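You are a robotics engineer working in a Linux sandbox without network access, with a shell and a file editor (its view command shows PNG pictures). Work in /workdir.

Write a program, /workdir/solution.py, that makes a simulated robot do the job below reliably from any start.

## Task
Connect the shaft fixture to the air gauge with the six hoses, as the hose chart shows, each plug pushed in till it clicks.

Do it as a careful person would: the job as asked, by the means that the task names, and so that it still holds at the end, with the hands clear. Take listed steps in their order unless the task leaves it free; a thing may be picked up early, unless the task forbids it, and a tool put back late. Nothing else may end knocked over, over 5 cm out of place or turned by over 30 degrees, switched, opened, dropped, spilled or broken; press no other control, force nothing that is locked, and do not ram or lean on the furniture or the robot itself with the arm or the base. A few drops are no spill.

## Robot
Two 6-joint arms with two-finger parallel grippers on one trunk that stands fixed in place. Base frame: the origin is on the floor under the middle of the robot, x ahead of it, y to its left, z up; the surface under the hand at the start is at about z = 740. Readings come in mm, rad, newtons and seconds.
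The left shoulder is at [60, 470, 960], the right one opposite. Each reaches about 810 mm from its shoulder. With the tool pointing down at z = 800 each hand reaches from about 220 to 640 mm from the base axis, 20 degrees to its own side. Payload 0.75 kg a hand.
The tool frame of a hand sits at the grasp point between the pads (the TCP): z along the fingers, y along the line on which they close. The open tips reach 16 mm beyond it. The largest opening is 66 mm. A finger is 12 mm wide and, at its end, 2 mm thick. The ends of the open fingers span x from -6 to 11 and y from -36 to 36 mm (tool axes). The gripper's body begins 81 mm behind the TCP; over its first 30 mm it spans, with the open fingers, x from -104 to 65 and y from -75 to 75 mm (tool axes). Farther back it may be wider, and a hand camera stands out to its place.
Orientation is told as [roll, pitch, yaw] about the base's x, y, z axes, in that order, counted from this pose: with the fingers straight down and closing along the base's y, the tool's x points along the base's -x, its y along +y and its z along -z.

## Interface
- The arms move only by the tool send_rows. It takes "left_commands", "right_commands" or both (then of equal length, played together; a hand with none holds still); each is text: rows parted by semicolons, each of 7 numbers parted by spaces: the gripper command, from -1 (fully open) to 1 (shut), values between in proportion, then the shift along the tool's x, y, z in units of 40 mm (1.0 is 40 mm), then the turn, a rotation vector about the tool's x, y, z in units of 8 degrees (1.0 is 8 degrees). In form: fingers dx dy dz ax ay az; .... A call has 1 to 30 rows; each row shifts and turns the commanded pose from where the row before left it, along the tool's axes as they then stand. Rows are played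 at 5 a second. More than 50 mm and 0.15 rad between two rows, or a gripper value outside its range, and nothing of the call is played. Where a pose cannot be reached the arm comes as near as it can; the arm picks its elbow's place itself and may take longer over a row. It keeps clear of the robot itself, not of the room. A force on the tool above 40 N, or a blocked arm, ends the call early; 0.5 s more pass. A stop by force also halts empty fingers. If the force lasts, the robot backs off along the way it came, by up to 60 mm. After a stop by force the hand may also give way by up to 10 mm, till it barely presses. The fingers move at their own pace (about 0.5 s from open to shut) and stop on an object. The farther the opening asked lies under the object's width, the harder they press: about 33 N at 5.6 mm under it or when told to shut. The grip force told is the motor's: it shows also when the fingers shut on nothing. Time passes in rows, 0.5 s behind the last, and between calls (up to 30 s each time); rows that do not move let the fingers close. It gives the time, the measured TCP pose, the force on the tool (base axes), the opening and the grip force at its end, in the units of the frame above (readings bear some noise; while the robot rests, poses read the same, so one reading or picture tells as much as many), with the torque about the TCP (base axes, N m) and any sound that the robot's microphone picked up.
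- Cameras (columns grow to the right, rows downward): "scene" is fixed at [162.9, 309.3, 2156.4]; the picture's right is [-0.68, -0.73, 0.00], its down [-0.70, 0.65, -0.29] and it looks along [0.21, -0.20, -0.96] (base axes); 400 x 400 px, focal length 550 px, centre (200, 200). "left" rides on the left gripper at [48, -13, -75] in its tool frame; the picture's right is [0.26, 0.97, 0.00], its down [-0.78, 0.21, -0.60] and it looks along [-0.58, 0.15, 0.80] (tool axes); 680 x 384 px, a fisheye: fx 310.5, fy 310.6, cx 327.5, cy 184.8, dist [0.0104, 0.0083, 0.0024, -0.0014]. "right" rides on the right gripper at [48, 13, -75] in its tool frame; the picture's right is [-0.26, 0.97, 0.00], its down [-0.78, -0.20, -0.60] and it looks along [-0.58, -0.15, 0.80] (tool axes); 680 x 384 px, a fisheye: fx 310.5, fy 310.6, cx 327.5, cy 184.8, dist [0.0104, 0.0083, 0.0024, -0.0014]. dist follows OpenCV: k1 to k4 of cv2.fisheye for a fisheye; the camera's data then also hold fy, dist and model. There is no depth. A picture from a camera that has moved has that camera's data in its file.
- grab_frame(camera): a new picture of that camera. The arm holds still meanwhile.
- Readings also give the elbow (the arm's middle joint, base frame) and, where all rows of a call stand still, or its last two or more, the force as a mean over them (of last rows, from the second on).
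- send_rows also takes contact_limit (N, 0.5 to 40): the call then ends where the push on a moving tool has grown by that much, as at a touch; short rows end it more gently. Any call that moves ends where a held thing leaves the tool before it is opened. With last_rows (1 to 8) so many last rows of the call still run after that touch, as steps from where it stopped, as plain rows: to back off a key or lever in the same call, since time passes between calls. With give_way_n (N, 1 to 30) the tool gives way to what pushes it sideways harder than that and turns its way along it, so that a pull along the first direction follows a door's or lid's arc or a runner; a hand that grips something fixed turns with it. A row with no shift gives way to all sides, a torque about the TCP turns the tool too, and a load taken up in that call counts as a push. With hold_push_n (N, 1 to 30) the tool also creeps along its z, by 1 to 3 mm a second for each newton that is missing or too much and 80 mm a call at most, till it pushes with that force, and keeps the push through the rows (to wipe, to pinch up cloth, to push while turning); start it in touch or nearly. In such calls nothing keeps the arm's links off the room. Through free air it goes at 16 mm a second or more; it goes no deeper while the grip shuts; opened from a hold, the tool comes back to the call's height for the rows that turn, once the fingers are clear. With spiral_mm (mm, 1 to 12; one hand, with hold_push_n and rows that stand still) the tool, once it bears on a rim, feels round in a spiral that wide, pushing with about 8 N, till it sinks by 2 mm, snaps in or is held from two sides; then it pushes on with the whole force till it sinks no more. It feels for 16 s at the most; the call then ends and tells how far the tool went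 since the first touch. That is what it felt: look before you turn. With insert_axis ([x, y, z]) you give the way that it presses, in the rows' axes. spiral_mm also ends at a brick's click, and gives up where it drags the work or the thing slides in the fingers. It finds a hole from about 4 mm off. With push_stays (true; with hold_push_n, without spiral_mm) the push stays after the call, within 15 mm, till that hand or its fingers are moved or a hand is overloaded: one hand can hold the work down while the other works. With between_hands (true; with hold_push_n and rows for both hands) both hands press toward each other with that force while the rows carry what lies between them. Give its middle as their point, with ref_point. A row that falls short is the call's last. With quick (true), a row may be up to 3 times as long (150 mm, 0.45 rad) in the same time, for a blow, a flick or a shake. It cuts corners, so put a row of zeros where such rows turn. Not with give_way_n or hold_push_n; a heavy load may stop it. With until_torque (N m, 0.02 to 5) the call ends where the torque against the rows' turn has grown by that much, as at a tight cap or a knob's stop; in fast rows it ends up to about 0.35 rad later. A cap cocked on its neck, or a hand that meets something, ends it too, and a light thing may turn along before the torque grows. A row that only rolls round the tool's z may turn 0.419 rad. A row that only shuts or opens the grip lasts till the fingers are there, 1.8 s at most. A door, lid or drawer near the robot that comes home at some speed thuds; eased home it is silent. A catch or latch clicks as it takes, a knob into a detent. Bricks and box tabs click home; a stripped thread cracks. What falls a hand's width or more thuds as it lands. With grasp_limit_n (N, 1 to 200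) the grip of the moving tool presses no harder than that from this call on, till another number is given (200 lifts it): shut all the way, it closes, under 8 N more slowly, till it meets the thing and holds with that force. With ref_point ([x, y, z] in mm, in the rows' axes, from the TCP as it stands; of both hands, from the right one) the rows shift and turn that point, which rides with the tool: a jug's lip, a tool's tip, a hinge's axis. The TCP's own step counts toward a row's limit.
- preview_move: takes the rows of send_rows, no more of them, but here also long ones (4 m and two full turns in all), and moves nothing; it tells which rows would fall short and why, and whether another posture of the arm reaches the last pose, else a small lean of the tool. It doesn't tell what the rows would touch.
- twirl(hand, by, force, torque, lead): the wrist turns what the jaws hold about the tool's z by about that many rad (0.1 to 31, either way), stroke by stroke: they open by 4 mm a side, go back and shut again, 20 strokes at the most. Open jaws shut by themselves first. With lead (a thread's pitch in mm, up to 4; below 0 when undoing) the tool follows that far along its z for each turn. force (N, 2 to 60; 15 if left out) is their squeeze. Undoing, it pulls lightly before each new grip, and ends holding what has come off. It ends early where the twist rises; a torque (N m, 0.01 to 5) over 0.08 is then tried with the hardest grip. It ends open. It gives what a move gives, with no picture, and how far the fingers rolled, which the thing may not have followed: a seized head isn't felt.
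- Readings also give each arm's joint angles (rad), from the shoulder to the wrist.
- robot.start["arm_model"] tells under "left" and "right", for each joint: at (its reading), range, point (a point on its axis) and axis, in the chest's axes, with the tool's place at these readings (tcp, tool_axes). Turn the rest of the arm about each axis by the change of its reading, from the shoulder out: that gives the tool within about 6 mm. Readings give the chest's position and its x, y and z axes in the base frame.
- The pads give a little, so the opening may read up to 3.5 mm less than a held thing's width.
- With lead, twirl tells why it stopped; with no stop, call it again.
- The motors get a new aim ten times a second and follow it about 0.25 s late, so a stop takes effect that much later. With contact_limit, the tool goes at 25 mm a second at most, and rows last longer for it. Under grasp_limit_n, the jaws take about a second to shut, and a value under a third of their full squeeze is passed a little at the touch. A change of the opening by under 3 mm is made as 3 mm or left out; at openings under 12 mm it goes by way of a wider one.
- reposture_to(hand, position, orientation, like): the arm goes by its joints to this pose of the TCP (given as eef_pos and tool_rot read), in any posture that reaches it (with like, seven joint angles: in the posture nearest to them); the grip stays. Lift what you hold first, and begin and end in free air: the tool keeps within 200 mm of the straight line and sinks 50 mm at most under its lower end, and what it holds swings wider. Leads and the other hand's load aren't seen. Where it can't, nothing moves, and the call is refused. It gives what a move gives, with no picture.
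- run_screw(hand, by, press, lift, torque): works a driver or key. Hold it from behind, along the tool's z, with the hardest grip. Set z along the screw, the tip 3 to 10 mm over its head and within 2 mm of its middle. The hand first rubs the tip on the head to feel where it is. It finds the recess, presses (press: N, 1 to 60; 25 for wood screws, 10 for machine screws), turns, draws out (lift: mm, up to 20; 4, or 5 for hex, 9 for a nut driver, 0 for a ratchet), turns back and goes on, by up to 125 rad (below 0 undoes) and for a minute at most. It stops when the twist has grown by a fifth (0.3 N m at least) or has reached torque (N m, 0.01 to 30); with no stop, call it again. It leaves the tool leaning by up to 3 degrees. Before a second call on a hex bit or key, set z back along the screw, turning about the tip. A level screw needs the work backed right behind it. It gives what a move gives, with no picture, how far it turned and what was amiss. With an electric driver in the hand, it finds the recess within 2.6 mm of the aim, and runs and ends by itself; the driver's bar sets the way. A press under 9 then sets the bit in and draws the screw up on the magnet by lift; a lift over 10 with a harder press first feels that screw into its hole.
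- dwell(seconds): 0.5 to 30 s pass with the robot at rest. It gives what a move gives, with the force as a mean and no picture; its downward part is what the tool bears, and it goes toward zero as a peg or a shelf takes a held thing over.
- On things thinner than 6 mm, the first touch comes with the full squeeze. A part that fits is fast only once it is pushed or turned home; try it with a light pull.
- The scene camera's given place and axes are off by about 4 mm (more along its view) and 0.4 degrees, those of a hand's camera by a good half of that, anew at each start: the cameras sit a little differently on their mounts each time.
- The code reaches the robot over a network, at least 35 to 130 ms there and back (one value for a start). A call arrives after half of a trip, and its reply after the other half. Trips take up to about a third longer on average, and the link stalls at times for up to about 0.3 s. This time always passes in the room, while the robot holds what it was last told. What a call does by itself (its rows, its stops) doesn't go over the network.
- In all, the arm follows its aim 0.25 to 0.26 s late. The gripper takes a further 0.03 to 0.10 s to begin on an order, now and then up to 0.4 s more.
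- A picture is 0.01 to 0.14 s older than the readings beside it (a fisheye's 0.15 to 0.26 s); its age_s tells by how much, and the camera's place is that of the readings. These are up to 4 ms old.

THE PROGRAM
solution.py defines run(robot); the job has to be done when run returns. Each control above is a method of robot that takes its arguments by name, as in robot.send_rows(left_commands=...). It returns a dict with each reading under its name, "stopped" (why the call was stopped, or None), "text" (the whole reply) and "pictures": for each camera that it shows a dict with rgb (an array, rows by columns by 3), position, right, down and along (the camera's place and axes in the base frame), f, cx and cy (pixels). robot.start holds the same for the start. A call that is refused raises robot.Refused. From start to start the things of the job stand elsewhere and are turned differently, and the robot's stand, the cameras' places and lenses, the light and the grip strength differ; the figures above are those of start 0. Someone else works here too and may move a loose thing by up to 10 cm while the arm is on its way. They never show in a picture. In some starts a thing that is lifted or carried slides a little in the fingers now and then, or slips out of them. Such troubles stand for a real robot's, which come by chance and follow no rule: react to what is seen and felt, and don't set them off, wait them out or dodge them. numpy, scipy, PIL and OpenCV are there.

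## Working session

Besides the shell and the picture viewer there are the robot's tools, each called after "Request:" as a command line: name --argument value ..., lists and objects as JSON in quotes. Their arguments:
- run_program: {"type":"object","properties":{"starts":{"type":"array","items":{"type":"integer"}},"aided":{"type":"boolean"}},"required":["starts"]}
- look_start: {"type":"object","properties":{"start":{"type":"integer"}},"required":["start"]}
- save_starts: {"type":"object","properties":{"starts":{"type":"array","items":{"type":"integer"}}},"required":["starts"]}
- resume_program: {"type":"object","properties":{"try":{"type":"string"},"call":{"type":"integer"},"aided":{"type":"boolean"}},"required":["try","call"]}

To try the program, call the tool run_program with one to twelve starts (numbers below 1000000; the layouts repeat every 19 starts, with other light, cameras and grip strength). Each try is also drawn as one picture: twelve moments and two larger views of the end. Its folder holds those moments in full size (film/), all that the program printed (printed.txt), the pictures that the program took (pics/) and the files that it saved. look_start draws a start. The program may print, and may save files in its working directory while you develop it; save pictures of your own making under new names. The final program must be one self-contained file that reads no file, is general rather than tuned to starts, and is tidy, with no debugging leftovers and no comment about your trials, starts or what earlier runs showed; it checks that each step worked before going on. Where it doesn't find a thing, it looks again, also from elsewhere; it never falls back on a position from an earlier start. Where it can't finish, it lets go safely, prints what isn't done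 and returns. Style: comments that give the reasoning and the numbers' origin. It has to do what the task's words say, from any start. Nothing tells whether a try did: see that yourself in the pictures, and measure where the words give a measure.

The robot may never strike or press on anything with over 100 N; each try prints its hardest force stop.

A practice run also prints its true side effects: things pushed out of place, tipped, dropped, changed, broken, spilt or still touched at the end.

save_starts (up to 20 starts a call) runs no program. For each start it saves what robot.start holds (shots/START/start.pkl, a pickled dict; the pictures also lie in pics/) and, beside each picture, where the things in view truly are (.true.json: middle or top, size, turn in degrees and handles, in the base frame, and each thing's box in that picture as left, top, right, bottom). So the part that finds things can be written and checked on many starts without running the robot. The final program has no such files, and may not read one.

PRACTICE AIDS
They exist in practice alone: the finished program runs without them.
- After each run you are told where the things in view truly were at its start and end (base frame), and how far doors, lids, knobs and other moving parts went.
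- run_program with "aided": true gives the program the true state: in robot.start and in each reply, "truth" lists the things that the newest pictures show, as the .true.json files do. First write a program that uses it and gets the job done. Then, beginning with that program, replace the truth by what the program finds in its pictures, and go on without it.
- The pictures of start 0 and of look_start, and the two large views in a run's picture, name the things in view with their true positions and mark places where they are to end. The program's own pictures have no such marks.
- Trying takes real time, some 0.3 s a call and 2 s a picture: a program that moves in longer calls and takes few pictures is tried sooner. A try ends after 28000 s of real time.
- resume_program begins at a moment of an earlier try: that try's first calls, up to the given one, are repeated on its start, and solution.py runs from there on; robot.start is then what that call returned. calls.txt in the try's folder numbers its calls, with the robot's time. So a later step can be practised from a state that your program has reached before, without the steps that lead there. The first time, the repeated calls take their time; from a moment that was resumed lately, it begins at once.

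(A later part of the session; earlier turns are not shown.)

```bash
cd /workdir; cat src/10_base.py src/15_shapes.py
```

```text
import functools
import itertools

import cv2
import numpy as np
from scipy.optimize import least_squares
from scipy.spatial import ConvexHull
from scipy.spatial.transform import Rotation

HANDS = ("left", "right")
UP = np.array([0.0, 0.0, 1.0])
TOOL_DOWN = np.diag([-1.0, 1.0, -1.0])      # the tool's axes at roll = pitch = yaw = 0
JOINTS = [0, 1, 3, 4, 5, 6]                 # the third of the seven listed joints is a dummy

BENCH_Z = 740.0
PITCH = 34.0
SOCKET_Z = BENCH_Z + 45.0


def unit(v):
    v = np.asarray(v, float)
    return v / (np.linalg.norm(v, axis=-1, keepdims=True) + 1e-12)


def turn(rotvec):
    """Rotation matrix of a rotation vector."""
    return cv2.Rodrigues(np.asarray(rotvec, float))[0]


def rotvec(matrix):
    return Rotation.from_matrix(matrix).as_rotvec()


def nearest_rotation(matrix):
    u, _, vt = np.linalg.svd(matrix)
    return u @ vt


def heading(yaw):
    return np.array([np.cos(yaw), np.sin(yaw), 0.0])


def tool_axes(lean, yaw=0.0, roll=0.0):
    """Tool axes with the fingertips leaning forward along `yaw`, rolled about that line."""
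    return Rotation.from_euler("ZXY", [yaw, roll, -lean]).as_matrix() @ TOOL_DOWN


class Camera:
    """A picture with its lens and its place (axes as columns: right, down, along)."""

    def __init__(self, data):
        self.rgb = np.asarray(data["rgb"])[..., :3]
        self.focal = np.array([data["f"], data.get("fy", data["f"])], float)
        self.centre = np.array([data["cx"], data["cy"]], float)
        self.dist = data.get("dist") if data.get("model") == "fisheye" else None
        self.R = nearest_rotation(np.array([data["right"], data["down"], data["along"]], float).T)
        self.p = np.array(data["position"], float)

    def _stretch(self, angle):
        k, a = self.dist, angle * angle
        return 1 + a * (k[0] + a * (k[1] + a * (k[2] + a * k[3])))

    def pixel_of(self, q):
        """Pixel of a point given in the camera's own axes."""
        if self.dist is None:
            scale = 1 / np.maximum(q[..., 2], 1e-6)
        else:
            r = np.hypot(q[..., 0], q[..., 1]) + 1e-9
            angle = np.minimum(np.arctan2(r, q[..., 2]), 1.5)
            scale = angle * self._stretch(angle) / r
        return q[..., :2] * scale[..., None] * self.focal + self.centre

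    def project(self, points):
        return self.pixel_of((np.asarray(points, float) - self.p) @ self.R)

    def ray_of(self, pixels):
        """Unit rays, in the camera's own axes."""
        xy = (np.asarray(pixels, float) - self.centre) / self.focal
        r = np.linalg.norm(xy, axis=-1, keepdims=True) + 1e-9
        angle = np.arctan(r) if self.dist is None else r
        if self.dist is not None:
            for _ in range(6):
                angle = r / self._stretch(angle)
        return np.concatenate([xy / r * np.sin(angle), np.cos(angle)], axis=-1)

    def rays(self, pixels):
        return self.ray_of(pixels) @ self.R.T

    def shows(self, points):
        """Which points fall into the picture, and inside the fisheye's round field."""
        uv = self.project(points)
        inside = ((uv > 2) & (uv < np.array(self.rgb.shape[1::-1]) - 3)).all(-1)
        return inside & (np.linalg.norm(uv - self.centre, axis=-1) < 335)

    def log_rgb(self):
        return np.log(cv2.GaussianBlur(self.rgb.astype(np.float32), (0, 0), 0.7) + 15)

    def sample(self, points, image=None):
        """The picture's values at an array (rows, columns, 3) of points; 0 outside."""
        uv = self.project(points).astype(np.float32)
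        image = self.rgb if image is None else image
        return cv2.remap(image, uv[..., 0], uv[..., 1], cv2.INTER_LINEAR)


def plane_grid(origin, across, down, half_width, half_height, step):
    """Points of a plane as a picture: `across` along its columns, `down` along its rows."""
    u = np.arange(-round(half_width / step), round(half_width / step) + 1) * step
    v = np.arange(-round(half_height / step), round(half_height / step) + 1) * step
    return origin + u[None, :, None] * across + v[:, None, None] * down


class Chain:
    """An arm's kinematics, from the arm model that the robot tells."""

    def __init__(self, model, chest):
        self.at = np.array(model["at"])[JOINTS]
        self.points = np.array(model["point"])[JOINTS] + chest
        self.axes = unit(np.array(model["axis"])[JOINTS])
        self.limits = np.array(model["range"])[JOINTS]
        self.tcp = np.array(model["tcp"]) + chest
        self.tool = nearest_rotation(np.array(model["tool_axes"]).T)
        self.shoulder, elbow, wrist = self.points[[1, 2, 4]]
        self.links = np.linalg.norm([elbow - self.shoulder, wrist - elbow], axis=1)
        self.wrist_in_tool = (wrist - self.tcp) @ self.tool

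    def forward(self, q):
        """Tool position and axes, and a point on and the direction of each joint's axis."""
        R, t, points, axes = np.eye(3), np.zeros(3), [], []
        for point, axis, angle in zip(self.points, self.axes, q - self.at):
            points.append(R @ point + t)
            axes.append(R @ axis)
            step = turn(axis * angle)
            t, R = t + R @ (point - step @ point), R @ step
        return R @ self.tcp + t, R @ self.tool, np.array(points), np.array(axes)

    def stretch(self, p, R):
        """How many mm the wrist lies short of the arm's full length."""
        return self.links.sum() - np.linalg.norm(p + R @ self.wrist_in_tool - self.shoulder)

    def inverse(self, p, R):
        """Joint angles for a pose, with the elbow up and the wrist bent down; None if too far."""
        if self.stretch(p, R) < 0.5:
            return None
        line = p + R @ self.wrist_in_tool - self.shoulder
        span, (upper, fore) = np.linalg.norm(line), self.links
        radial = unit(np.cross(self.axes[1], UP))
        rise = [np.arctan2(link[2], link @ radial) for link in np.diff(self.points[[1, 2, 4]], axis=0)]
        upper_rise = np.arcsin(line[2] / span) + np.arccos((upper ** 2 + span ** 2 - fore ** 2) / (2 * upper * span))
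        bend = np.arccos((span ** 2 - upper ** 2 - fore ** 2) / (2 * upper * fore))
        swing = np.arctan2(line[1], line[0]) - np.arctan2(radial[1], radial[0])
        q = np.r_[self.at[:3] + [swing * self.axes[0, 2], rise[0] - upper_rise, bend - (rise[0] - rise[1])], 0, 0, 0]
        # With the wrist straight, its three turns are Euler angles about the forearm.
        _, straight, _, axes = self.forward(q)
        basis = nearest_rotation(np.c_[np.cross(axes[4], axes[3]), axes[4], axes[3]])
        m = basis.T @ R @ straight.T @ basis
        q[3:] = np.arctan2(m[1, 2], m[0, 2]), np.arccos(np.clip(m[2, 2], -1, 1)), np.arctan2(m[2, 1], -m[2, 0])
        q[5] *= np.sign(axes[3] @ axes[5])
        return q
class Solid:
    """A convex body, given by its corners."""

    def __init__(self, corners):
        self.corners = np.array(corners, float)
        hull = ConvexHull(self.corners)
        self.planes = np.unique(hull.equations.round(5), axis=0)
        normals = hull.equations[:, :3]
        pairs = [(i, j, np.delete(hull.simplices[i], k)) for i, row in enumerate(hull.neighbors)
                 for k, j in enumerate(row) if i < j and normals[i] @ normals[j] < 0.999]
        self.edges = np.array([self.corners[ends] for _, _, ends in pairs])
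        self.sides = np.array([normals[[i, j]] for i, j, _ in pairs])

    def outline(self, eye, creases=True):
        """The edges that show from `eye`, cut into pieces of 5 mm at most."""
        facing = (unit(eye - self.edges[:, :1]) * self.sides).sum(-1) > 0
        sharp = creases & ((self.sides[:, 0] * self.sides[:, 1]).sum(-1) < 0.75)
        pieces = []
        for a, b in self.edges[facing.any(1) & (sharp | ~facing.all(1))]:
            cuts = np.linspace(a, b, int(np.ceil(np.linalg.norm(b - a) / 5)) + 1)
            pieces += zip(cuts, cuts[1:])
        return np.array(pieces).reshape(-1, 2, 3)

    def distance(self, points):
        """How far points lie outside, at least; below 0 inside."""
        return (points @ self.planes[:, :3].T + self.planes[:, 3]).max(-1)

    def hides(self, eye, points, margin=-0.2):
        """Which lines of sight pass through the body, grown by `margin` mm."""
        outside = self.planes[:, :3] @ eye + self.planes[:, 3] - margin
        rate = (points - eye) @ self.planes[:, :3].T + 1e-9
        crossing = -outside / rate
        return np.where(rate < 0, crossing, 0).max(-1) < np.where(rate > 0, crossing, 1).min(-1).clip(max=1)


def box(origin, ahead, depth, half_width, height):
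    return Solid([origin + x * ahead + y * np.cross(UP, ahead) + z * UP
                  for x in depth for y in (-half_width, half_width) for z in height])


def lathe(sides, *rings):
    """A body round the x axis through rings of (x, radius), with a corner on the y axis."""
    angles = np.arange(sides) * 2 * np.pi / sides
    return Solid([(x, r * np.cos(a), r * np.sin(a)) for x, r in rings for a in angles])


# A plug, as measured in the hand cameras' pictures, with its middle at 0 and its tip at +x:
# brass nipple, brass hexagon (14 mm across the flats), coloured boot.
PLUG_TIP, PLUG_SHOULDER, PLUG_RADIUS = 25.0, 11.0, 7.0
PLUG = (lathe(16, (PLUG_TIP, 4.0), (PLUG_SHOULDER, 4.0)),
        lathe(6, (PLUG_SHOULDER, 8.08), (-13.0, 8.08)),
        lathe(16, (-13.0, 6.5), (-17.0, 6.2), (-25.0, 4.0)))


FINGERTIP = np.array([3.0, 0.0, 16.0])      # middle of the fingers' end edge, in the tool frame


def finger(side, opening):
    """A finger's wedge and its knuckle in the tool frame, as triangulated in the pictures."""
    wedge = [(-1.9, 0.2, 16), (7.8, 0.2, 16), (-1.9, 2.1, 16), (7.8, 2.1, 16),
             (-33.6, 8.9, -75), (26.7, 2, -75), (-10, 40, -75), (26.7, 40.6, -75)]
    knuckle = [(x, y, z) for y in (3, 28) for x, z in ((20, -44), (27, -47), (29, -56), (22, -75), (10, -75))]
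    return [Solid((np.array(part) + [0, opening / 2, 0]) * [1, side, 1]) for part in (wedge, knuckle)]


@functools.lru_cache(maxsize=None)
def fingers(opening):
    return finger(1, opening) + finger(-1, opening)


@functools.lru_cache(maxsize=None)
def gripper_points(opening):
    """Points along the edges of the fingers and of the gripper's body, in the tool frame."""
    body = Solid([(x, y, z) for x in (-104, 70) for y in (-75, 75) for z in (-81, -160)])
    edges = np.concatenate([part.edges for part in [body, *fingers(opening)]])
    return np.linspace(edges[:, 0], edges[:, 1], 12).reshape(-1, 3)


def edge_strength(view, pieces, reach):
    """How much the colour changes across each piece of edge, at offsets of up to `reach` pixels.

    Gives the pieces' unit normals in the picture, their lengths, and the strengths (0 to 1) at
    steps of a quarter pixel. Logarithms make a change count alike in light and shade.
    """
    ends = view.project(pieces)
    along = ends[:, 1] - ends[:, 0]
    normals = unit(along[:, ::-1] * [1, -1])
    offsets = np.arange(-4 * reach - 3, 4 * reach + 4) / 4
    change = 0
    for share in (0.1, 0.3, 0.5, 0.7, 0.9):
        uv = ((ends[:, 0] + share * along)[:, None] + offsets[:, None] * normals[:, None]).astype(np.float32)
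        line = cv2.remap(view.log_rgb, uv[..., 0], uv[..., 1], cv2.INTER_LINEAR, borderMode=cv2.BORDER_REPLICATE)
        change = change + (line[:, 6:] - line[:, :-6]) / 5
    change = np.linalg.norm(change, axis=-1)
    return normals, np.linalg.norm(along, axis=1), change / (change + 0.15)


def fit_edges(view, pieces_at, pose_of, x, spread):
    """Lay a body's edges on those of a picture; gives the best x and the edges' mean strength.

    pose_of(x) places the body, pieces_at(p, R) lists its visible edges (in its own frame), and
    `spread` tells how far each number of x may be off. Many trial values are scored at once,
    since each shifts each piece of edge along its normal in proportion.
    """
    first, x, spread = np.array(x, float), np.array(x, float), np.array(spread, float)
    draws = np.random.default_rng(0).normal(size=(2500, len(x)))
    draws[0] = 0
    strength = 0.0
    for scale in (1.0, 0.4, 0.15, 0.06):
        p, R = pose_of(x)
        pieces = pieces_at(p, R)
        pieces = pieces[view.shows(p + pieces.mean(1) @ R.T)]
        if len(pieces) < 8:
            return x, 0.0
        middles = [view.project(q + pieces.mean(1) @ S.T) for q, S in map(pose_of, [x, *(x + np.diag(spread) / 50)])]
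        moves = (np.array(middles[1:]) - middles[0]) * 50
        reach = int(min(40, 2 + 3 * scale * np.linalg.norm(moves, axis=(0, 2)).max()))
        normals, lengths, table = edge_strength(view, p + pieces @ R.T, reach)
        steps = scale * draws
        cells = np.rint(4 * (steps @ (moves * normals).sum(-1) + reach)).astype(int).clip(0, 8 * reach)
        scores = table[np.arange(len(pieces)), cells] @ lengths / lengths.sum()
        best = np.argmax(scores - 0.003 * (((x - first) / spread + steps) ** 2).sum(1))
        x, strength = x + steps[best] * spread, scores[best]
    return x, strength


def plug_edges(view, p, R):
    """The pieces of edge that a plug at this pose shows, past itself and past the fingers."""
    eye = (view.p - p) @ R
    pieces = np.concatenate([part.outline(eye) for part in PLUG])
    middles = pieces.mean(1)
    hidden = np.any([part.hides(eye, middles) for part in PLUG], axis=0)
    return pieces[~hidden & ~view.behind_fingers(p + middles @ R.T, 0.3)]


def finger_edges(view, p, R):
    """The outline of the fingers' ends against the bench, with the tool at this pose."""
    eye, parts = (view.p - p) @ R, fingers(round(view.width, 1))
    pieces = np.concatenate([wedge.outline(eye, creases=False) for wedge in parts[::2]])
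    middles = pieces.mean(1)
    return pieces[(middles[:, 2] > -30) & ~np.any([knuckle.hides(eye, middles, 2) for knuckle in parts[1::2]], axis=0)]
```

```bash
cd /workdir; cat src/20_survey.py src/35_setup.py
```

```text
def socket_pattern(step):
    """A socket's yellowness: a hexagon 19 mm across the flats round a 9 mm hole."""
    fine = step / 4
    n = (2 * round(13 / step) + 1) * 4
    u, v = np.meshgrid(*[(np.arange(n) - (n - 1) / 2) * fine] * 2)
    ring = (np.maximum(np.abs(u), np.abs(u) / 2 + np.abs(v) * 0.866) < 9.5) & (np.hypot(u, v) > 4.6)
    small = cv2.resize(ring.astype(np.float32), (n // 4, n // 4), interpolation=cv2.INTER_AREA)
    return cv2.GaussianBlur(small, (0, 0), 0.6 / step)


def yellowness(rgb):
    rgb = rgb.astype(np.float32)
    return rgb[..., 0] - rgb[..., 2]


def peak(score):
    """Column and row of a map's maximum, to a fraction of a cell; None on the map's rim."""
    row, col = np.unravel_index(np.argmax(score), score.shape)
    if not (0 < row < score.shape[0] - 1 and 0 < col < score.shape[1] - 1):
        return None

    def vertex(a, b, c):
        return 0.5 * (a - c) / (a - 2 * b + c - 1e-9)
    return np.array([col + vertex(*score[row, col - 1:col + 2]), row + vertex(*score[row - 1:row + 2, col])])


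def is_brass_ring(view, centre, across):
    """Tells a socket from a label with a round letter: brass has hardly any blue in it."""
    angles = np.arange(12)[None, :, None] * np.pi / 6
    ring = view.sample(centre + 7.2 * (np.cos(angles) * across + np.sin(angles) * UP))[0]
    red, _, blue = np.median(ring, axis=0)
    return blue < 0.5 * red


def socket_candidates(view):
    """Pixels that look like a socket, with the distance that their size suggests."""
    pattern, image, found = socket_pattern(1.5), yellowness(view.rgb), []
    ahead = unit(view.R[:, 2] * [1, 1, 0])
    for distance in 110 * 1.17 ** np.arange(9):
        centre = view.p + ahead * distance
        centre[2] = SOCKET_Z
        grid = plane_grid(centre, np.cross(ahead, UP), -UP, 1.3 * distance, 110, 1.5)
        flat = view.sample(grid, image)
        score = cv2.matchTemplate(flat, pattern, cv2.TM_CCOEFF_NORMED)
        depth = cv2.matchTemplate(flat, pattern - pattern.mean(), cv2.TM_CCORR) / (pattern.var() * pattern.size)
        best = (score == cv2.dilate(score, np.ones((9, 9)))) & (score > 0.62) & (depth > 14)
        for row, col in zip(*np.nonzero(best)):
            point = grid[row + len(pattern) // 2, col + len(pattern) // 2]
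            if is_brass_ring(view, point, np.cross(ahead, UP)):
                found.append((score[row, col], point))
    kept = []
    for _, point in sorted(found, key=lambda f: -f[0]):
        reach = np.linalg.norm(point - view.p)
        if all(np.linalg.norm(unit(point - view.p) - unit(k - view.p)) > 8 / reach for k in kept):
            kept.append(point)
    return np.array(kept).reshape(-1, 3)


def socket_rows(view):
    """Runs of three or more evenly spaced sockets, each as points from left to right."""
    spots = socket_candidates(view)
    rays, reach = unit(spots - view.p), np.linalg.norm(spots - view.p, axis=1)
    rows = []
    for mid in range(len(spots)):
        near = [i for i in range(len(spots)) if i != mid and np.linalg.norm(rays[i] - rays[mid]) < 50 / reach[mid]]
        for a in near:
            for b in near:
                if rays[a, 1] <= rays[b, 1]:
                    continue
                # The middle one is the mean of its neighbours, and these are two pitches apart.
                (s, t), *_ = np.linalg.lstsq(np.c_[rays[a], rays[b]], 2 * rays[mid], rcond=None)
                if min(s, t) <= 0:
                    continue
                scale = 2 * PITCH / np.linalg.norm(s * rays[a] - t * rays[b])
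                line = np.r_[scale * rays[mid], unit(t * rays[b] - s * rays[a])]
                if abs(np.log(scale / reach[mid])) < 0.3 and line[4] < -0.7:
                    rows.append(grow_row(line, rays))
    kept = []
    for members, points in sorted(rows, key=lambda r: -len(r[0])):
        if len(members) >= 3 and not any(set(members) & set(m) for m, _ in kept):
            kept.append((members, points))
    return [view.p + points for _, points in kept]


def block_name(view, row):
    """The fixture's face is dark blue; the gauge's is about as light as its labels."""
    between = (row[1:] + row[:-1])[None] / 2
    face = np.median(view.sample(between + 12 * UP)[0], axis=0)
    across = unit(row[-1] - row[0])
    label = np.median(view.sample(row[None] + 24 * UP + 8 * across)[0], axis=0)
    return "fixture" if face[0] < 0.62 * label[0] else "gauge"


def grow_row(line, rays):
    """Extend a line (point, direction) pitch by pitch over the rays that lie on it."""
    steps, members = [], []
    for step in (0, 1, -1, 2, -2, 3, -3, 4, -4):
        point = line[:3] + step * PITCH * line[3:]
        miss = np.linalg.norm(np.cross(rays, point), axis=1)
        if miss.min() > 3.0 or (step and step - np.sign(step) not in steps):
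            continue
        steps.append(step)
        members.append(int(miss.argmin()))
        if len(steps) >= 3:
            def misses(x):
                points = x[:3] + np.outer(steps, unit(x[3:])) * PITCH
                return np.r_[(unit(points) - rays[members]).ravel() * 300, np.linalg.norm(x[3:]) - 1]
            line = least_squares(misses, line).x
            line[3:] = unit(line[3:])
    return members, line[:3] + np.outer(sorted(steps), line[3:]) * PITCH


class Survey:
    """Where the sockets are, and how the arms' readings differ from the truth.

    The readings' error behaves like a constant offset of each joint plus an offset of the
    camera on its mount. Both are fitted, with the places of the two blocks, to all sockets
    seen so far. The layout of x: per arm 6 joint offsets, 3 mount shifts and 3 mount turns;
    per block x, y of its middle and its yaw; then the height of the sockets.
    """
    ARM = {"left": 0, "right": 12}
    BLOCK = {"fixture": 24, "gauge": 27}
    HEIGHT = 30

    def __init__(self, chains):
        self.chains = chains
        arm = np.r_[np.radians([1.5, 0.5, 0.4, 2.5, 2.5, 2.5]), [3.0] * 3, np.radians([0.3] * 3)]
        self.spread = np.r_[arm, arm, [1e3, 1e3, 1.0] * 2, 0.3]
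        self.x = np.zeros(len(self.spread))
        self.x[self.HEIGHT] = SOCKET_Z
        self.prior = self.x.copy()
        self.known = set()
        self.filled = {}        # (block, index) -> colour of the plug in that socket
        self.sightings = []
        self.anchors = {}

    def offsets(self, hand):
        return self.x[self.ARM[hand]:][:6]

    def block(self, name):
        """Middle of a block's row of sockets, and the direction in which plugs go in."""
        x, y, yaw = self.x[self.BLOCK[name]:][:3]
        return np.array([x, y, self.x[self.HEIGHT]]), heading(yaw)

    def socket(self, name, index):
        middle, inward = self.block(name)
        return middle + np.cross(inward, UP) * PITCH * (index - 2.5)

    def body(self, name):
        """A block with its base plate, measured in the pictures; x runs inward from the face."""
        middle, inward = self.block(name)
        sizes = [((0, 130), 107, (-45, 38)), ((-4, 140), 119, (-45, -39))]
        if name == "gauge":
            sizes.append(((92, 170), 110, (-45, 300)))
        return [box(middle, inward, *size) for size in sizes]

    def obstacles(self):
        """The blocks and the plugs in them."""
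        plugs = [box(self.socket(*socket), self.block(socket[0])[1], (-38, 0), 8, (-8, 8)) for socket in self.filled]
        return plugs + [part for name in sorted(self.known) for part in self.body(name)]

    def place(self, view):
        """Give a hand's view its true place, and the true tool pose at that moment."""
        x = self.x[self.ARM[view.hand]:][:12]
        chain = self.chains[view.hand]
        read_p, read_R, _, _ = chain.forward(view.q)
        p, R, view.joint_points, view.joint_axes = chain.forward(view.q + x[:6])
        change = R @ read_R.T
        view.p = p + change @ (view.told_p - read_p) + R @ x[6:9]
        view.R = turn(R @ x[9:12]) @ change @ view.told_R
        view.tool_R = change @ view.told_R @ view.mount_R.T
        view.tool_p = view.p - view.tool_R @ (view.mount_p + x[6:9])
        return view

    def anchor(self, view):
        """Tie the camera's mount to the fingertips that it sees; tells whether they were clear."""
        shift, strength = fit_edges(view, lambda p, R: finger_edges(view, p, R),
                                    lambda x: (view.tool_p + view.tool_R @ x, view.tool_R), np.zeros(3), [3.5] * 3)
        if strength < 0.65:
            return False
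        jac = np.zeros((3, len(self.x)))
        arm = self.ARM[view.hand]
        jac[:, arm + 6:arm + 12] = np.c_[np.eye(3), np.cross(np.eye(3), FINGERTIP - view.mount_p).T]
        self.anchors[view.hand] = jac, jac @ self.x - shift
        self.fit()
        return True

    def adopt(self, name, points, view):
        """Take in a view of a block's whole row, which leaves no doubt which socket is which;
        tells whether a closer measurement bore it out."""
        if name not in self.known:
            across = points[-1] - points[0]
            start = self.BLOCK[name]
            self.x[start:start + 3] = self.prior[start:start + 3] = \
                *points.mean(0)[:2], np.arctan2(across[0], -across[1])
        self.add(view, [(name, i, pixel) for i, pixel in enumerate(view.project(points))])
        self.sightings.pop()
        if self.observe(view, [name], 4, least=4):
            self.known.add(name)
            return True
        self.fit()
        return False

    def measure(self, view, name, index, reach):
        """Pixel of a socket, sought within `reach` mm of where it should be; None if hidden."""
        inward, step = self.block(name)[1], 0.5
        centre = self.socket(name, index)
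        if unit(centre - view.p) @ inward < 0.55:
            return None
        pattern = socket_pattern(step)
        across = np.cross(inward, UP)
        flat = view.sample(plane_grid(centre, across, -UP, 13 + reach, 13 + reach, step), yellowness(view.rgb))
        score = cv2.matchTemplate(flat, pattern, cv2.TM_CCOEFF_NORMED)
        spot = peak(score)
        if spot is None or score.max() < 0.8:
            return None
        u, v = (spot - (len(score) - 1) / 2) * step
        return view.project(centre + u * across - v * UP)

    def observe(self, view, names, reach, least=1):
        """Add the empty sockets of these blocks that a view shows; tells how many there were."""
        seen = [(name, i, self.measure(view, name, i, reach))
                for name in names for i in range(6) if (name, i) not in self.filled]
        seen = [s for s in seen if s[2] is not None]
        if len(seen) < least:
            return 0
        self.add(view, seen)
        return len(seen)

    def add(self, view, seen):
        self.sightings.append((view, seen))
        self.fit()
        self.place(view)

    def fit(self):
        """Gauss-Newton with priors. A view's errors are partly shared by its points: the
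        model of the arm is good to about 0.35 mm and 0.07 degrees, a point to 0.3 pixels."""
        wobble = np.r_[[0.35] * 3, np.radians([0.07] * 3)]
        for _ in range(4):
            normal = np.diag(self.spread ** -2.0)
            pull = (self.prior - self.x) / self.spread ** 2
            for jac, value in self.anchors.values():
                normal += jac.T @ jac / 0.4 ** 2
                pull += jac.T @ (value - jac @ self.x) / 0.4 ** 2
            for view, seen in self.sightings:
                self.place(view)
                jac, shared, miss = self._linearise(view, seen)
                noise = shared * wobble ** 2 @ shared.T
                weight = np.linalg.inv(noise + 0.3 ** 2 * np.eye(len(miss)))
                if self.sightings[-1][0] is not view:
                    weight /= max(1.0, miss @ weight @ miss / (4 * len(miss)))
                normal += jac.T @ weight @ jac
                pull += jac.T @ weight @ miss
            self.x += np.linalg.solve(normal, pull)

    def _linearise(self, view, seen):
        points = np.array([self.socket(name, i) for name, i, _ in seen])
        pixels = view.project(points)
        by_point = np.stack([(view.project(points + 0.01 * e) - pixels) / 0.01 for e in np.eye(3)], -1)
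        by_turn = np.cross(by_point, (points - view.p)[:, None])
        jac = np.zeros((len(seen), 2, len(self.x)))
        arm = self.ARM[view.hand]
        jac[..., arm:arm + 6] = by_turn @ view.joint_axes.T \
            - by_point @ np.cross(view.joint_axes, view.p - view.joint_points).T
        jac[..., arm + 6:arm + 9] = -by_point @ view.tool_R
        jac[..., arm + 9:arm + 12] = by_turn @ view.tool_R
        jac[..., self.HEIGHT] = by_point[..., 2]
        for k, (name, i, _) in enumerate(seen):
            start = self.BLOCK[name]
            jac[k, :, start:start + 2] = by_point[k, :, :2]
            jac[k, :, start + 2] = by_point[k] @ self.block(name)[1] * PITCH * (i - 2.5)
        miss = np.array([pixel for _, _, pixel in seen]) - pixels
        return jac.reshape(-1, len(self.x)), np.concatenate([by_point, by_turn], -1).reshape(-1, 6), miss.ravel()


class HandView(Camera):
    """A hand camera's picture with the arm's readings; Survey.place gives it its true place."""

    def __init__(self, data, hand, q, width, mount):
        super().__init__(data)
        self.hand, self.q, self.width = hand, q, width
        self.told_p, self.told_R = self.p, self.R
        self.mount_p, self.mount_R = mount

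    def behind_fingers(self, points, margin):
        eye, points = (self.p - self.tool_p) @ self.tool_R, (points - self.tool_p) @ self.tool_R
        return np.any([part.hides(eye, points, margin) for part in fingers(round(self.width))], axis=0)
def parked(arm):
    """Beside the work and above everything, out of the other arm's way."""
    return np.array([300.0, arm.side * 400.0, 940.0]), tool_axes(0.0)


def anchor_camera(arm):
    """Look at the fingers against the bench, half open, from one place after another."""
    arm.opening = 40.0
    for y in (400.0, 330.0, 260.0):
        arm.move((np.array([300.0, arm.side * y, 880.0]), tool_axes(np.radians(-5))), rest=3)
        if arm.rig.survey.anchor(arm.look()):
            break
    arm.opening = 66.0


def row_middle(view, row):
    """A guess at the middle of all six sockets: the row goes on where a finger hides its end."""
    step = unit(row[-1] - row[0]) * PITCH
    beyond = np.array([row[0] - step, row[-1] + step])
    hidden = view.behind_fingers(beyond, 5.0) | ~view.shows(beyond)
    return row.mean(0) + (int(hidden[1]) - int(hidden[0])) * step * (6 - len(row)) / 2


def sight_whole_row(arm, name, middle):
    """Find a view that has all six sockets of a block between the fingers."""
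    R = tool_axes(np.radians(28), np.radians(-8) * arm.side)
    for shift in (0, 0, 0, 20, -20, 50, -50):
        pose = arm.facing(middle + [0, shift, 0], 300, R, through=(-15.0, 0.0, -20.0))
        if not arm.reaches(*pose):
            continue
        arm.move(pose, rest=3)
        view = arm.look()
        rows = [r for r in socket_rows(view) if block_name(view, r) == name]
        if rows and len(rows[0]) == 6 and arm.rig.survey.adopt(name, rows[0], view):
            return True
        if rows and not shift:
            middle = row_middle(view, rows[0])
    return False


def calibrate_on(arm, name, views):
    """Look at a block from different sides; each view narrows down the arm's offsets."""
    survey = arm.rig.survey
    for along, distance, lean, yaw, roll in views:
        middle, inward = survey.block(name)
        R = tool_axes(*np.radians([lean, arm.side * yaw, arm.side * roll]))
        pose = arm.facing(middle + np.cross(UP, inward) * arm.side * along, distance, R)
        if arm.reaches(*pose):
            arm.move(pose, rest=3)
            survey.observe(arm.look(), [name], 13)


# Views of a block: the point looked at (mm toward the arm's own side), the camera's distance,
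# and the tool's lean, yaw and roll (degrees). They grow in boldness as the doubt shrinks.
FIRST_VIEWS = ((10, 220, 24, -14, -6), (30, 190, 15, -5, 8), (20, 210, 20, -38, 0), (50, 170, 28, 22, -15),
               (60, 130, 25, 0, 0), (0, 130, 27, -5, -14))
FURTHER_VIEWS = ((50, 190, 22, -25, 0), (60, 130, 27, 0, -10))


def survey_blocks(arm, sweep):
    """Find the blocks that have sockets on this arm's side, and calibrate the arm on them."""
    for x, y, z in sweep:
        arm.move((np.array([x, arm.side * y, z]), tool_axes(np.radians(28), np.radians(-8) * arm.side)), rest=3)
        view = arm.look()
        for name, row in [(block_name(view, row), row) for row in socket_rows(view)]:
            if name in arm.blocks or (arm.side * row[:, 1]).max() < -80:
                continue
            if sight_whole_row(arm, name, row_middle(view, row)):
                calibrate_on(arm, name, FURTHER_VIEWS if arm.blocks else FIRST_VIEWS)
                arm.blocks.append(name)
```

```bash
cd /workdir; cat src/30_arm.py src/40_grasp.py src/45_insert.py
```

```text
def axes_of(rpy):
    return Rotation.from_euler("xyz", rpy).as_matrix() @ TOOL_DOWN


def poses_between(start, end, step):
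    """Poses along a straight line, at most `step` mm and 0.11 rad apart; without the start."""
    (p, R), twist = start, rotvec(start[1].T @ end[1])
    count = int(np.ceil(max(1, np.linalg.norm(end[0] - p) / step, np.linalg.norm(twist) / 0.11)))
    return [(p + (end[0] - p) * share, R @ turn(twist * share)) for share in np.arange(1, count + 1) / count]


def wrist_is_bent(q, leeway=0.0):
    return q[4] > 0.27 - leeway and abs(q[3]) < 1.9 + leeway


class Setback(Exception):
    """A step did not work; the job goes on with another attempt."""


class Arm:
    """One arm, moved in true coordinates.

    Each joint follows its aim like a spring with friction: it sags under the arm's weight and
    trails by a band of friction. Aims are set ahead by both, which are learnt on the way; to
    push, they are set further by the joint's share of the force over its stiffness.
    """
    # N m/rad, from how far each joint trailed while the tool pushed on a socket.
    STIFFNESS = np.array([70.0, 265.0, 227.0, 57.0, 180.0, 20.0])
    # In bands of friction, row by row; it dies down, so that each joint ends in its band's middle.
    SHAKE = np.zeros((11, 6))
    SHAKE[:, 0] = 1.3, 1.3, 1.3, -1.2, -1.2, -1.2, 1.1, 1.1, -1.0, -1.0, 0
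    SHAKE[:, 1] = SHAKE[:, 2] = 1.25, 1.25, -1.25, -1.25, 1.15, 1.15, -1.1, -1.1, 0.95, 0.95, 0

    def __init__(self, rig, hand):
        self.rig, self.hand = rig, hand
        self.side = 1 if hand == "left" else -1
        self.chain = rig.survey.chains[hand]
        self.aim = p, R = self.read_pose()
        self.opening = 66.0
        self.blocks = []        # those on which this arm is calibrated
        camera = Camera(rig.robot.start["pictures"][hand])
        self.mount = R.T @ (camera.p - p), R.T @ camera.R
        self.sag = np.array([0.0, -20.0, -6.0, -2.0, 0.0, 0.0]) / 1000
        self.band = np.array([7.0, 13.0, 9.0, 1.5, 1.5, 2.5]) / 1000

    def reading(self, name):
        return self.rig.readings[f"{self.hand}_{name}"]

    def read_pose(self):
        return np.array(self.reading("eef_pos"), float), axes_of(self.reading("tool_rot"))

    @property
    def q(self):
        return np.array(self.reading("joint angles"))[JOINTS]

    def pose(self):
        """The tool's true position and axes."""
        p, R = self.read_pose()
        read_p, read_R, _, _ = self.chain.forward(self.q)
        true_p, true_R, _, _ = self.chain.forward(self.q + self.rig.survey.offsets(self.hand))
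        change = true_R @ read_R.T
        return true_p + change @ (p - read_p), change @ R

    def solve(self, p, R):
        """Joint readings at which the tool truly has this pose; None if out of reach."""
        q = self.chain.inverse(p, R)
        return None if q is None else q - self.rig.survey.offsets(self.hand)

    def solve_bent(self, p, R):
        """As solve, but leaning the tool back as far as it takes to keep the wrist bent: a
        straight wrist would have to spin round."""
        axis = unit(np.cross(UP, p - self.chain.shoulder))
        for _ in range(30):
            q = self.solve(p, R)
            if q is None or wrist_is_bent(q, 0.02):
                break
            R = turn(0.02 * axis) @ R
        return q

    def reaches(self, p, R, slack=12.0):
        """In reach, with the wrist clear of its straight, singular position and of its limits."""
        if self.chain.stretch(p, R) < slack:
            return False
        q = self.solve(p, R)
        low, high = self.chain.limits.T
        return wrist_is_bent(q) and bool(np.all((low + 0.15 < q) & (q < high - 0.15)))

    def turns_back(self, p, R):
        """Whether the wrist gets from this pose to pointing ahead without passing its limit.
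        Pointing ahead, its two rolls add up to the waist's angle."""
        q = self.solve(p, R)
        return abs(q[3] + q[5] - q[0]) < 2.8

    def play(self, aims, rest):
        """Send the joints through these aims, then hold still for `rest` rows."""
        rows = []
        for q in aims:
            for p, R in poses_between(self.aim, self.chain.forward(q)[:2], 47):
                was_p, was_R = self.aim
                rows.append(np.r_[(p - was_p) @ was_R / 40, np.degrees(rotvec(was_R.T @ R)) / 8])
                self.aim = p, R
        self.send(rows + [np.zeros(6)] * rest)

    def send(self, rows):
        for first in range(0, len(rows), 30):
            text = ";".join(" ".join(f"{x:.5f}" for x in (1 - self.opening / 33, *row))
                            for row in rows[first:first + 30])
            reply = self.rig.note(self.rig.robot.send_rows(**{f"{self.hand}_commands": text}))
            if reply["stopped"]:
                # The aim is now where the arm was before it sagged, which isn't told.
                self.set_aim(self.q)
                raise Setback(reply["stopped"])

    def move(self, *poses, step=35, rest=1, free=True):
        """Go in straight lines through true poses; `free` says that nothing is touched at the end.
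        At speed, momentum takes the joints some way into their band of friction."""
        last = self.pose()
        q, way, aims = self.solve(*last), np.zeros(6), []
        for pose in poses:
            for p, R in poses_between(last, pose, step):
                ahead = self.solve_bent(p, R)
                if ahead is None or q is None:
                    raise Setback("out of reach")
                way = np.clip(way + (ahead - q) / 0.001, -1, 1)
                aims.append(ahead + self.sag + 0.65 * self.band * way)
                q = ahead
            last = pose
        self.play(aims, rest)
        if self.q[4] < 0 or abs(self.q[3] - q[3]) > 1.5:
            raise Setback("the wrist has flipped over")
        if free:
            self._learn(q, 0 * way)

    def creep(self, pose, rows=3, free=True):
        """A short, slow step. A few of them in one direction end within about 1 mm."""
        q, goal = self.solve(*self.pose()), self.solve(*pose)
        if q is None or goal is None:
            raise Setback("out of reach")
        way = np.clip((goal - q) / 0.0007, -1, 1)
        self.play(np.linspace(q, goal, rows + 1)[1:] + self.sag + self.band * way, 1)
        if free:
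            self._learn(goal, way)

    def _learn(self, goal, way):
        """Take over only part of a miss: the joints' aims carry some 1.5 mrad of noise."""
        miss = np.clip(goal - self.solve(*self.pose()), -0.008, 0.008)
        self.sag += [0.4, 0.4, 0.4, 0.1, 0.1, 0.1] * miss
        self.band[:3] = np.clip(self.band + 0.12 * way * miss, 0.003, 0.022)[:3]

    def press(self, pose, at, force, shake=True):
        """Hold a pose while the point `at` pushes on what it touches. Shaking the big joints
        across their bands of friction lets the tool find its place, so that a plug can't wedge."""
        q = self.solve(*pose)
        if q is None:
            raise Setback("out of reach")
        _, _, points, axes = self.chain.forward(q + self.rig.survey.offsets(self.hand))
        aim = q + self.sag + np.cross(axes, at - points) @ force / 1000 / self.STIFFNESS
        self.play(aim + self.band * self.SHAKE if shake else [aim], 1)

    def back_off(self, distance):
        """Straight back along the fingers, in whatever posture the arm is."""
        self.send([np.r_[0, 0, -distance / 5 / 40, 0, 0, 0]] * 5 + [np.zeros(6)])
        self.aim = self.aim[0] - distance * self.aim[1][:, 2], self.aim[1]

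    def set_aim(self, q):
        """Go by the joints; unlike rows, which only shift the aim, this sets it outright."""
        p, R = self.chain.forward(q + self.sag)[:2]
        try:
            self.rig.note(self.rig.robot.reposture_to(
                hand=self.hand, position=p.tolist(), like=np.insert(q, 2, 0.0).tolist(),
                orientation=Rotation.from_matrix(R @ TOOL_DOWN).as_euler("xyz").tolist()))
            self.aim = self.read_pose() if self.rig.readings["stopped"] else (p, R)
        except self.rig.robot.Refused:
            log("note", "REFUSED")
            self.aim = self.read_pose()

    def grip(self, opening, rest=3):
        self.opening = opening
        self.play([], rest)

    def look(self):
        data = self.rig.robot.grab_frame(camera=self.hand)["pictures"][self.hand]
        return self.rig.survey.place(HandView(data, self.hand, self.q, self.reading("width"), self.mount))

    def facing(self, target, distance, R, through=(-8.0, 0.0, -10.0)):
        """The pose in which the camera sees `target` at this distance, past a point of the tool
        frame: by default the middle of the gap between the fingers."""
        eye = self.mount[0]
        return target - R @ (eye + distance * unit(through - eye)), R


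class Rig:
    """The robot, with its latest readings."""

    def __init__(self, robot):
        self.robot, self.readings = robot, robot.start
        chest = np.round(robot.start["chest position"])
        self.survey = Survey({hand: Chain(robot.start["arm_model"][hand], chest) for hand in HANDS})
        self.arms = {hand: Arm(self, hand) for hand in HANDS}
        self.clicks = 0

    def note(self, reply):
        self.readings = reply
        self.clicks += "snap" in str(reply.get("heard")) or "click" in str(reply.get("heard"))
        return reply
CARRY_Z = SOCKET_Z + 37         # a carried plug's height: well over the plugged hoses
WIDE_OPEN = 66.0
PICK_OPENING = 25.0             # leaves 4 mm on each side of the hexagon's corners
GRIP_POINT = -4.5               # on the plug's axis; the fingers end 9 mm before a socket's face
HOSE_LENGTH = 450.0             # from boot to boot, measured in the pictures
PAD_X = 2.6                     # the pads' middle in the tool frame


def label(socket):
    return "ABCDEF"[socket[1]] if socket[0] == "fixture" else str(socket[1] + 1)


class Hold:
    """How a plug lies in the fingers: its middle and its axes in the tool frame."""

    def __init__(self, p, R):
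        self.p, self.R = p, R

    @classmethod
    def between(cls, tool, plug):
        return cls((plug.p - tool[0]) @ tool[1], tool[1].T @ plug.R)

    @classmethod
    def nominal(cls, lean, point=GRIP_POINT, z=10.0):
        """The plug's axis passes the pads' middle at this z, with its own `point`."""
        R = tool_axes(np.radians(lean)).T
        return cls([PAD_X, 0, z] - point * R[:, 0], R)

    def plug_pose(self, p, R):
        return p + R @ self.p, R @ self.R

    def tool_pose(self, middle, yaw, roll=0.0):
        """The tool's pose that puts the plug level at this place and heading."""
        axis = self.R[:, 0]
        side = unit(np.cross(axis, [0, 0, 1.0]))
        R = plug_axes(yaw, 0, roll) @ np.array([axis, side, np.cross(axis, side)])
        return middle - R @ self.p, R

    def fit_to_push(self):
        """Leaning enough, on the hexagon, and not at the very end of the fingers."""
        axis = self.R[:, 0]
        point = (PAD_X - self.p[0]) / axis[0]
        return 12 < np.degrees(np.arcsin(axis[2])) < 42 and -14 < point < 2 and self.p[2] + point * axis[2] < 14.5


def grasp_pose(plug, lean, roll, reverse=False):
    """Fingers round the hexagon, as deep as the bench allows."""
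    R = plug_axes(plug.yaw + np.pi * reverse, np.arcsin(plug.R[2, 0]) * (1 - 2 * reverse)) @ tool_axes(lean, 0, roll)
    p = plug.p + GRIP_POINT * plug.R[:, 0] - R @ [PAD_X, 0, 6]
    lowest = (p + gripper_points(PICK_OPENING) @ R.T)[:, 2].min()
    return p + R[:, 2] * min(0, lowest - BENCH_Z) / -R[2, 2], R


def backed_off(pose, distance):
    return pose[0] - distance * pose[1][:, 2], pose[1]


def clearance(pose, opening, obstacles, load=()):
    points = pose[0] + np.r_[gripper_points(opening), np.reshape(load, (-1, 3))] @ pose[1].T
    return min(part.distance(points).min() for part in obstacles)


def socket_roll(arm, socket, hold):
    """The least roll toward its own side with which the arm has length to spare for the push."""
    survey = arm.rig.survey
    inward = survey.block(socket[0])[1]
    for roll, slack in ((0, 45), (5, 42), (10, 38), (15, 34), (20, 22)):
        roll = -arm.side * np.radians(roll)
        poses = [hold.tool_pose(survey.socket(*socket) - gap * inward, np.arctan2(inward[1], inward[0]), roll)
                 for gap in (PLUG_SHOULDER, 70)]
        if all(arm.reaches(*pose, slack) for pose in poses):
            return roll
    return None


def grasps(arm, plug, leans, reverse=False, slack=10):
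    """The grasps that the arm reaches without touching anything, the plainest first."""
    obstacles = arm.rig.survey.obstacles()
    options = [(lean, roll) for lean in leans for roll in (0, -5, 5, -10, 10)]
    for lean, roll in sorted(options, key=lambda o: abs(o[0] - leans[0]) + 1.5 * abs(o[1])):
        pose = grasp_pose(plug, np.radians(lean), np.radians(roll), reverse)
        way = [backed_off(pose, distance) for distance in (0, 35, 70)]
        if all(arm.reaches(*p, slack) for p in way) and min(clearance(p, PICK_OPENING, obstacles) for p in way) > 3 \
                and arm.turns_back(*pose):
            yield pose


def grasp_for_socket(arm, plug, socket, slack=10):
    """A lean of 15 degrees or more keeps the flaring fingers off the socket's face."""
    for pose in grasps(arm, plug, (25, 28, 22, 32, 19, 16), slack=slack):
        if socket_roll(arm, socket, Hold.between(pose, plug)) is not None:
            return pose
    return None


def any_grasp(arm, plug, slack=10):
    """For shifting a plug on the bench, the fingers may also stand upright or face its tail."""
    for reverse in (False, True):
        for pose in grasps(arm, plug, (22, 28, 35, 15, 8, 0, -8), reverse, slack):
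            return pose
    return None


def measure_hold(arm, view, hold):
    """The plug lies flat between the pads; it may have slid, tipped and rolled onto its flats.
    Gives the hold and the strength of the edges that bear it out."""
    def pose_of(x):
        R = hold.R @ plug_axes(x[3], x[4], x[5])
        return view.tool_p + view.tool_R @ (hold.p + hold.R @ x[:3]), view.tool_R @ R

    def fit(along=0.0, up=0.0, rise=0.0):
        spin = np.radians(30) if arm.reading("width") < 13.4 else 0.0
        return fit_edges(view, lambda p, R: plug_edges(view, p, R), pose_of,
                         [along, 0, up, 0, rise, spin], [2.0, 0.4, 1.2, 0.006, 0.025, 0.12])

    x, strength = fit()
    if strength < 0.66:
        others = [fit(along, up, rise) for along in (-5, 0, 5) for up in (0, -3) for rise in (-0.12, 0, 0.12)]
        trace("wide", arm, strength=strength, x=x[:3], angles=np.degrees(x[3:]))
        x, strength = max([(x, strength + 0.02), *others], key=lambda other: other[1])
    trace("hold", arm, x=x[:3], angles=np.degrees(x[3:]), strength=strength)
    view.hold = pose_of(x)
    return Hold(hold.p + hold.R @ x[:3], hold.R @ plug_axes(x[3], x[4])), strength


def boot_colour(view, p, R):
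    """The colour of a held plug's boot. In the hand's shadow it is darker by 0.45 (as a
    logarithm) than it would be on the bench."""
    toward = unit(np.cross(R[:, 0], np.cross(view.p - p, R[:, 0])))
    side = np.cross(R[:, 0], toward)
    boot = np.array([p + x * R[:, 0] + 5.8 * (np.cos(a) * toward + np.sin(a) * side)
                     for x in (-15, -18, -21) for a in np.linspace(-0.7, 0.7, 5)])
    bench = lattice(range(-110, 10, 6), range(-120, 121, 6)) + [*view.tool_p[:2], BENCH_Z]
    bench = bench[view.shows(bench) & ~view.behind_fingers(bench, 2)]
    boot, bench = (np.median(view.sample(points[None], view.log_rgb)[0], axis=0) for points in (boot, bench))
    return COLOURS[np.argmax(colour_shares(boot - bench + 0.45))]
class Insertion:
    """A held plug on its way into a socket. Places are those of the plug's tip, told from the
    socket's mouth as (depth, left, up)."""
    STANDOFF = -26.0
    SEATED = PLUG_TIP - PLUG_SHOULDER
    # A call ends as blocked where the waist trails by 0.13 rad.
    WAIST_TORQUE = 1000 * 0.108 * Arm.STIFFNESS[0]

    def __init__(self, arm, hold, socket):
        self.arm, self.hold, self.socket, self.survey = arm, hold, socket, arm.rig.survey
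        self.roll = socket_roll(arm, socket, hold) or 0.0
        self.offset = np.zeros(2)
        self.lift = 0.0

    def frame(self):
        inward = self.survey.block(self.socket[0])[1]
        return self.survey.socket(*self.socket), np.array([inward, np.cross(UP, inward), UP])

    def pose(self, depth, aside=0.0):
        mouth, axes = self.frame()
        middle = mouth + np.r_[depth - PLUG_TIP, self.offset + [aside, 0]] @ axes
        return self.hold.tool_pose(middle, np.arctan2(axes[0, 1], axes[0, 0]), self.roll)

    def standoff(self):
        """A little toward the camera's side, from where the plug doesn't hide its socket."""
        return self.pose(self.STANDOFF, 5 * np.sign(self.arm.mount[0][1]))

    def tip(self):
        (mouth, axes), (p, R) = self.frame(), self.hold.plug_pose(*self.arm.pose())
        return axes @ (p + PLUG_TIP * R[:, 0] - mouth)

    def inspect(self):
        """From the standoff the camera has both the plug and its socket in view. Gives the
        plug's colour."""
        view = self.arm.look()
        seen = self.survey.observe(view, [self.socket[0]], 3)
        self.hold, strength = measure_hold(self.arm, view, self.hold)
        trace("inspect", self.arm, seen=seen, tip=self.tip())
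        if strength < 0.55 or not self.hold.fit_to_push():
            raise Setback("the plug sits badly in the fingers")
        return boot_colour(view, *self.hold.plug_pose(view.tool_p, view.tool_R))

    def line_up(self):
        """Creep up to 3 mm before the mouth; where that ends too far aside, take a new run-up."""
        for attempt in range(4):
            self.arm.creep(self.pose(-20), free=not attempt)
            for depth in (-15, -9, -3):
                self.arm.creep(self.pose(depth))
            trace("lined", self.arm, tip=self.tip(), off=self.offset)
            if np.linalg.norm(self.tip()[1:] - self.offset) < 1.3:
                break
        return self.tip()[1:]

    def probe(self):
        """Tells whether the nipple goes in. In the bore it sinks by 4 mm or more under 7 N,
        and by 7 mm or more under 13 N; on the rim only the pads give."""
        self.arm.creep(self.pose(2.5), rows=3, free=False)
        trace("poked", self.arm, tip=self.tip())
        self.lift = 0.0
        for force, least in ((4, -9), (7, 2.8), (10, 4.0), (13, 5.5)):
            self.press(force)
            if self.tip()[0] < least:
                return False
        return True

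    def enter(self):
        """Get the nipple into the bore, whose chamfer catches it within about 1.8 mm. Each miss
        rules out a patch of the face; the next try aims at the likeliest place that is left."""
        places = lattice(*[np.arange(-5, 5.1, 0.5)] * 2)[:, :2]
        nearness = np.exp(-((places[:, None] - places) ** 2).sum(-1) / (2 * 1.3 ** 2))
        belief = nearness[len(places) // 2].copy()
        for _ in range(6):
            self.offset = places[np.argmax(nearness @ belief)]
            tried = self.line_up()
            if self.probe():
                return
            belief *= 0.1 + ramp(np.linalg.norm(places - tried, axis=1), 1.2, 2.4)
            self.withdraw()
            self.inspect()
        raise Setback(f"the plug does not enter socket {label(self.socket)}")

    def withdraw(self):
        self.arm.move(self.pose(-8), self.standoff(), step=8, rest=3, free=False)

    def press(self, force, shake=True):
        """Push along the socket's axis; tells whether the arm could have pushed harder.

        Where the push asks too much of the soft waist, it turns toward the line from the
        shoulder, and the bore takes the sideways part. A pushed plug tends to ride up (by about
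        a ninth of the force) and to buckle in the fingers, so its height is steered back."""
        mouth, axes = self.frame()
        levers = np.cross(mouth - self.arm.chain.shoulder, axes)[:, 2]
        torque = levers[0] * force
        side = (np.clip(torque, -self.WAIST_TORQUE, self.WAIST_TORQUE) - torque) / levers[1]
        depth, _, height = self.tip()
        height = np.clip(height - self.offset[1], -2.5, 2.5) * (force > 7)
        self.lift = np.clip(self.lift - 0.15 * height, -2, 2) * (force > 7)
        lift = self.lift - 0.11 * force - 0.6 * height
        self.arm.press(self.pose(depth + np.sign(force)), mouth, [force, side, lift] @ axes, shake)
        trace("push", self.arm, F=force, side=side, lift=lift, tip=self.tip())
        return np.hypot(force, side) < 32

    def push_home(self, forces, slide):
        """Push ever harder, until the click, until the plug has slid so far in the fingers or
        until the robot's limit of 40 N comes near; then ease off."""
        clicks = self.arm.rig.clicks
        for force in forces:
            if not self.press(force) or self.arm.rig.clicks > clicks or self.tip()[0] > self.SEATED + slide:
                break
        self.press(0, shake=False)


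def plug_depth(view, survey, socket):
    """How deep a plug is in its socket, and the strength of the edges that bear this out."""
    mouth, inward = survey.socket(*socket), survey.block(socket[0])[1]

    def pose_of(x):
        R = plug_axes(np.arctan2(inward[1], inward[0]))
        return mouth + R @ [x[0] - PLUG_TIP, x[1], x[2]], R @ plug_axes(0, 0, x[3])

    def outside(p, R):
        pieces = plug_edges(view, p, R)
        return pieces[pieces[..., 0].mean(1) < PLUG_SHOULDER - 0.1]

    fits = [fit_edges(view, outside, pose_of, [depth, 0, 0, spin], [2.0, 0.7, 0.3, 0.15])
            for depth in (13, 8, 3) for spin in (0, np.radians(30))]
    x, strength = max(fits, key=lambda fit: fit[1])
    return x[0], strength
```

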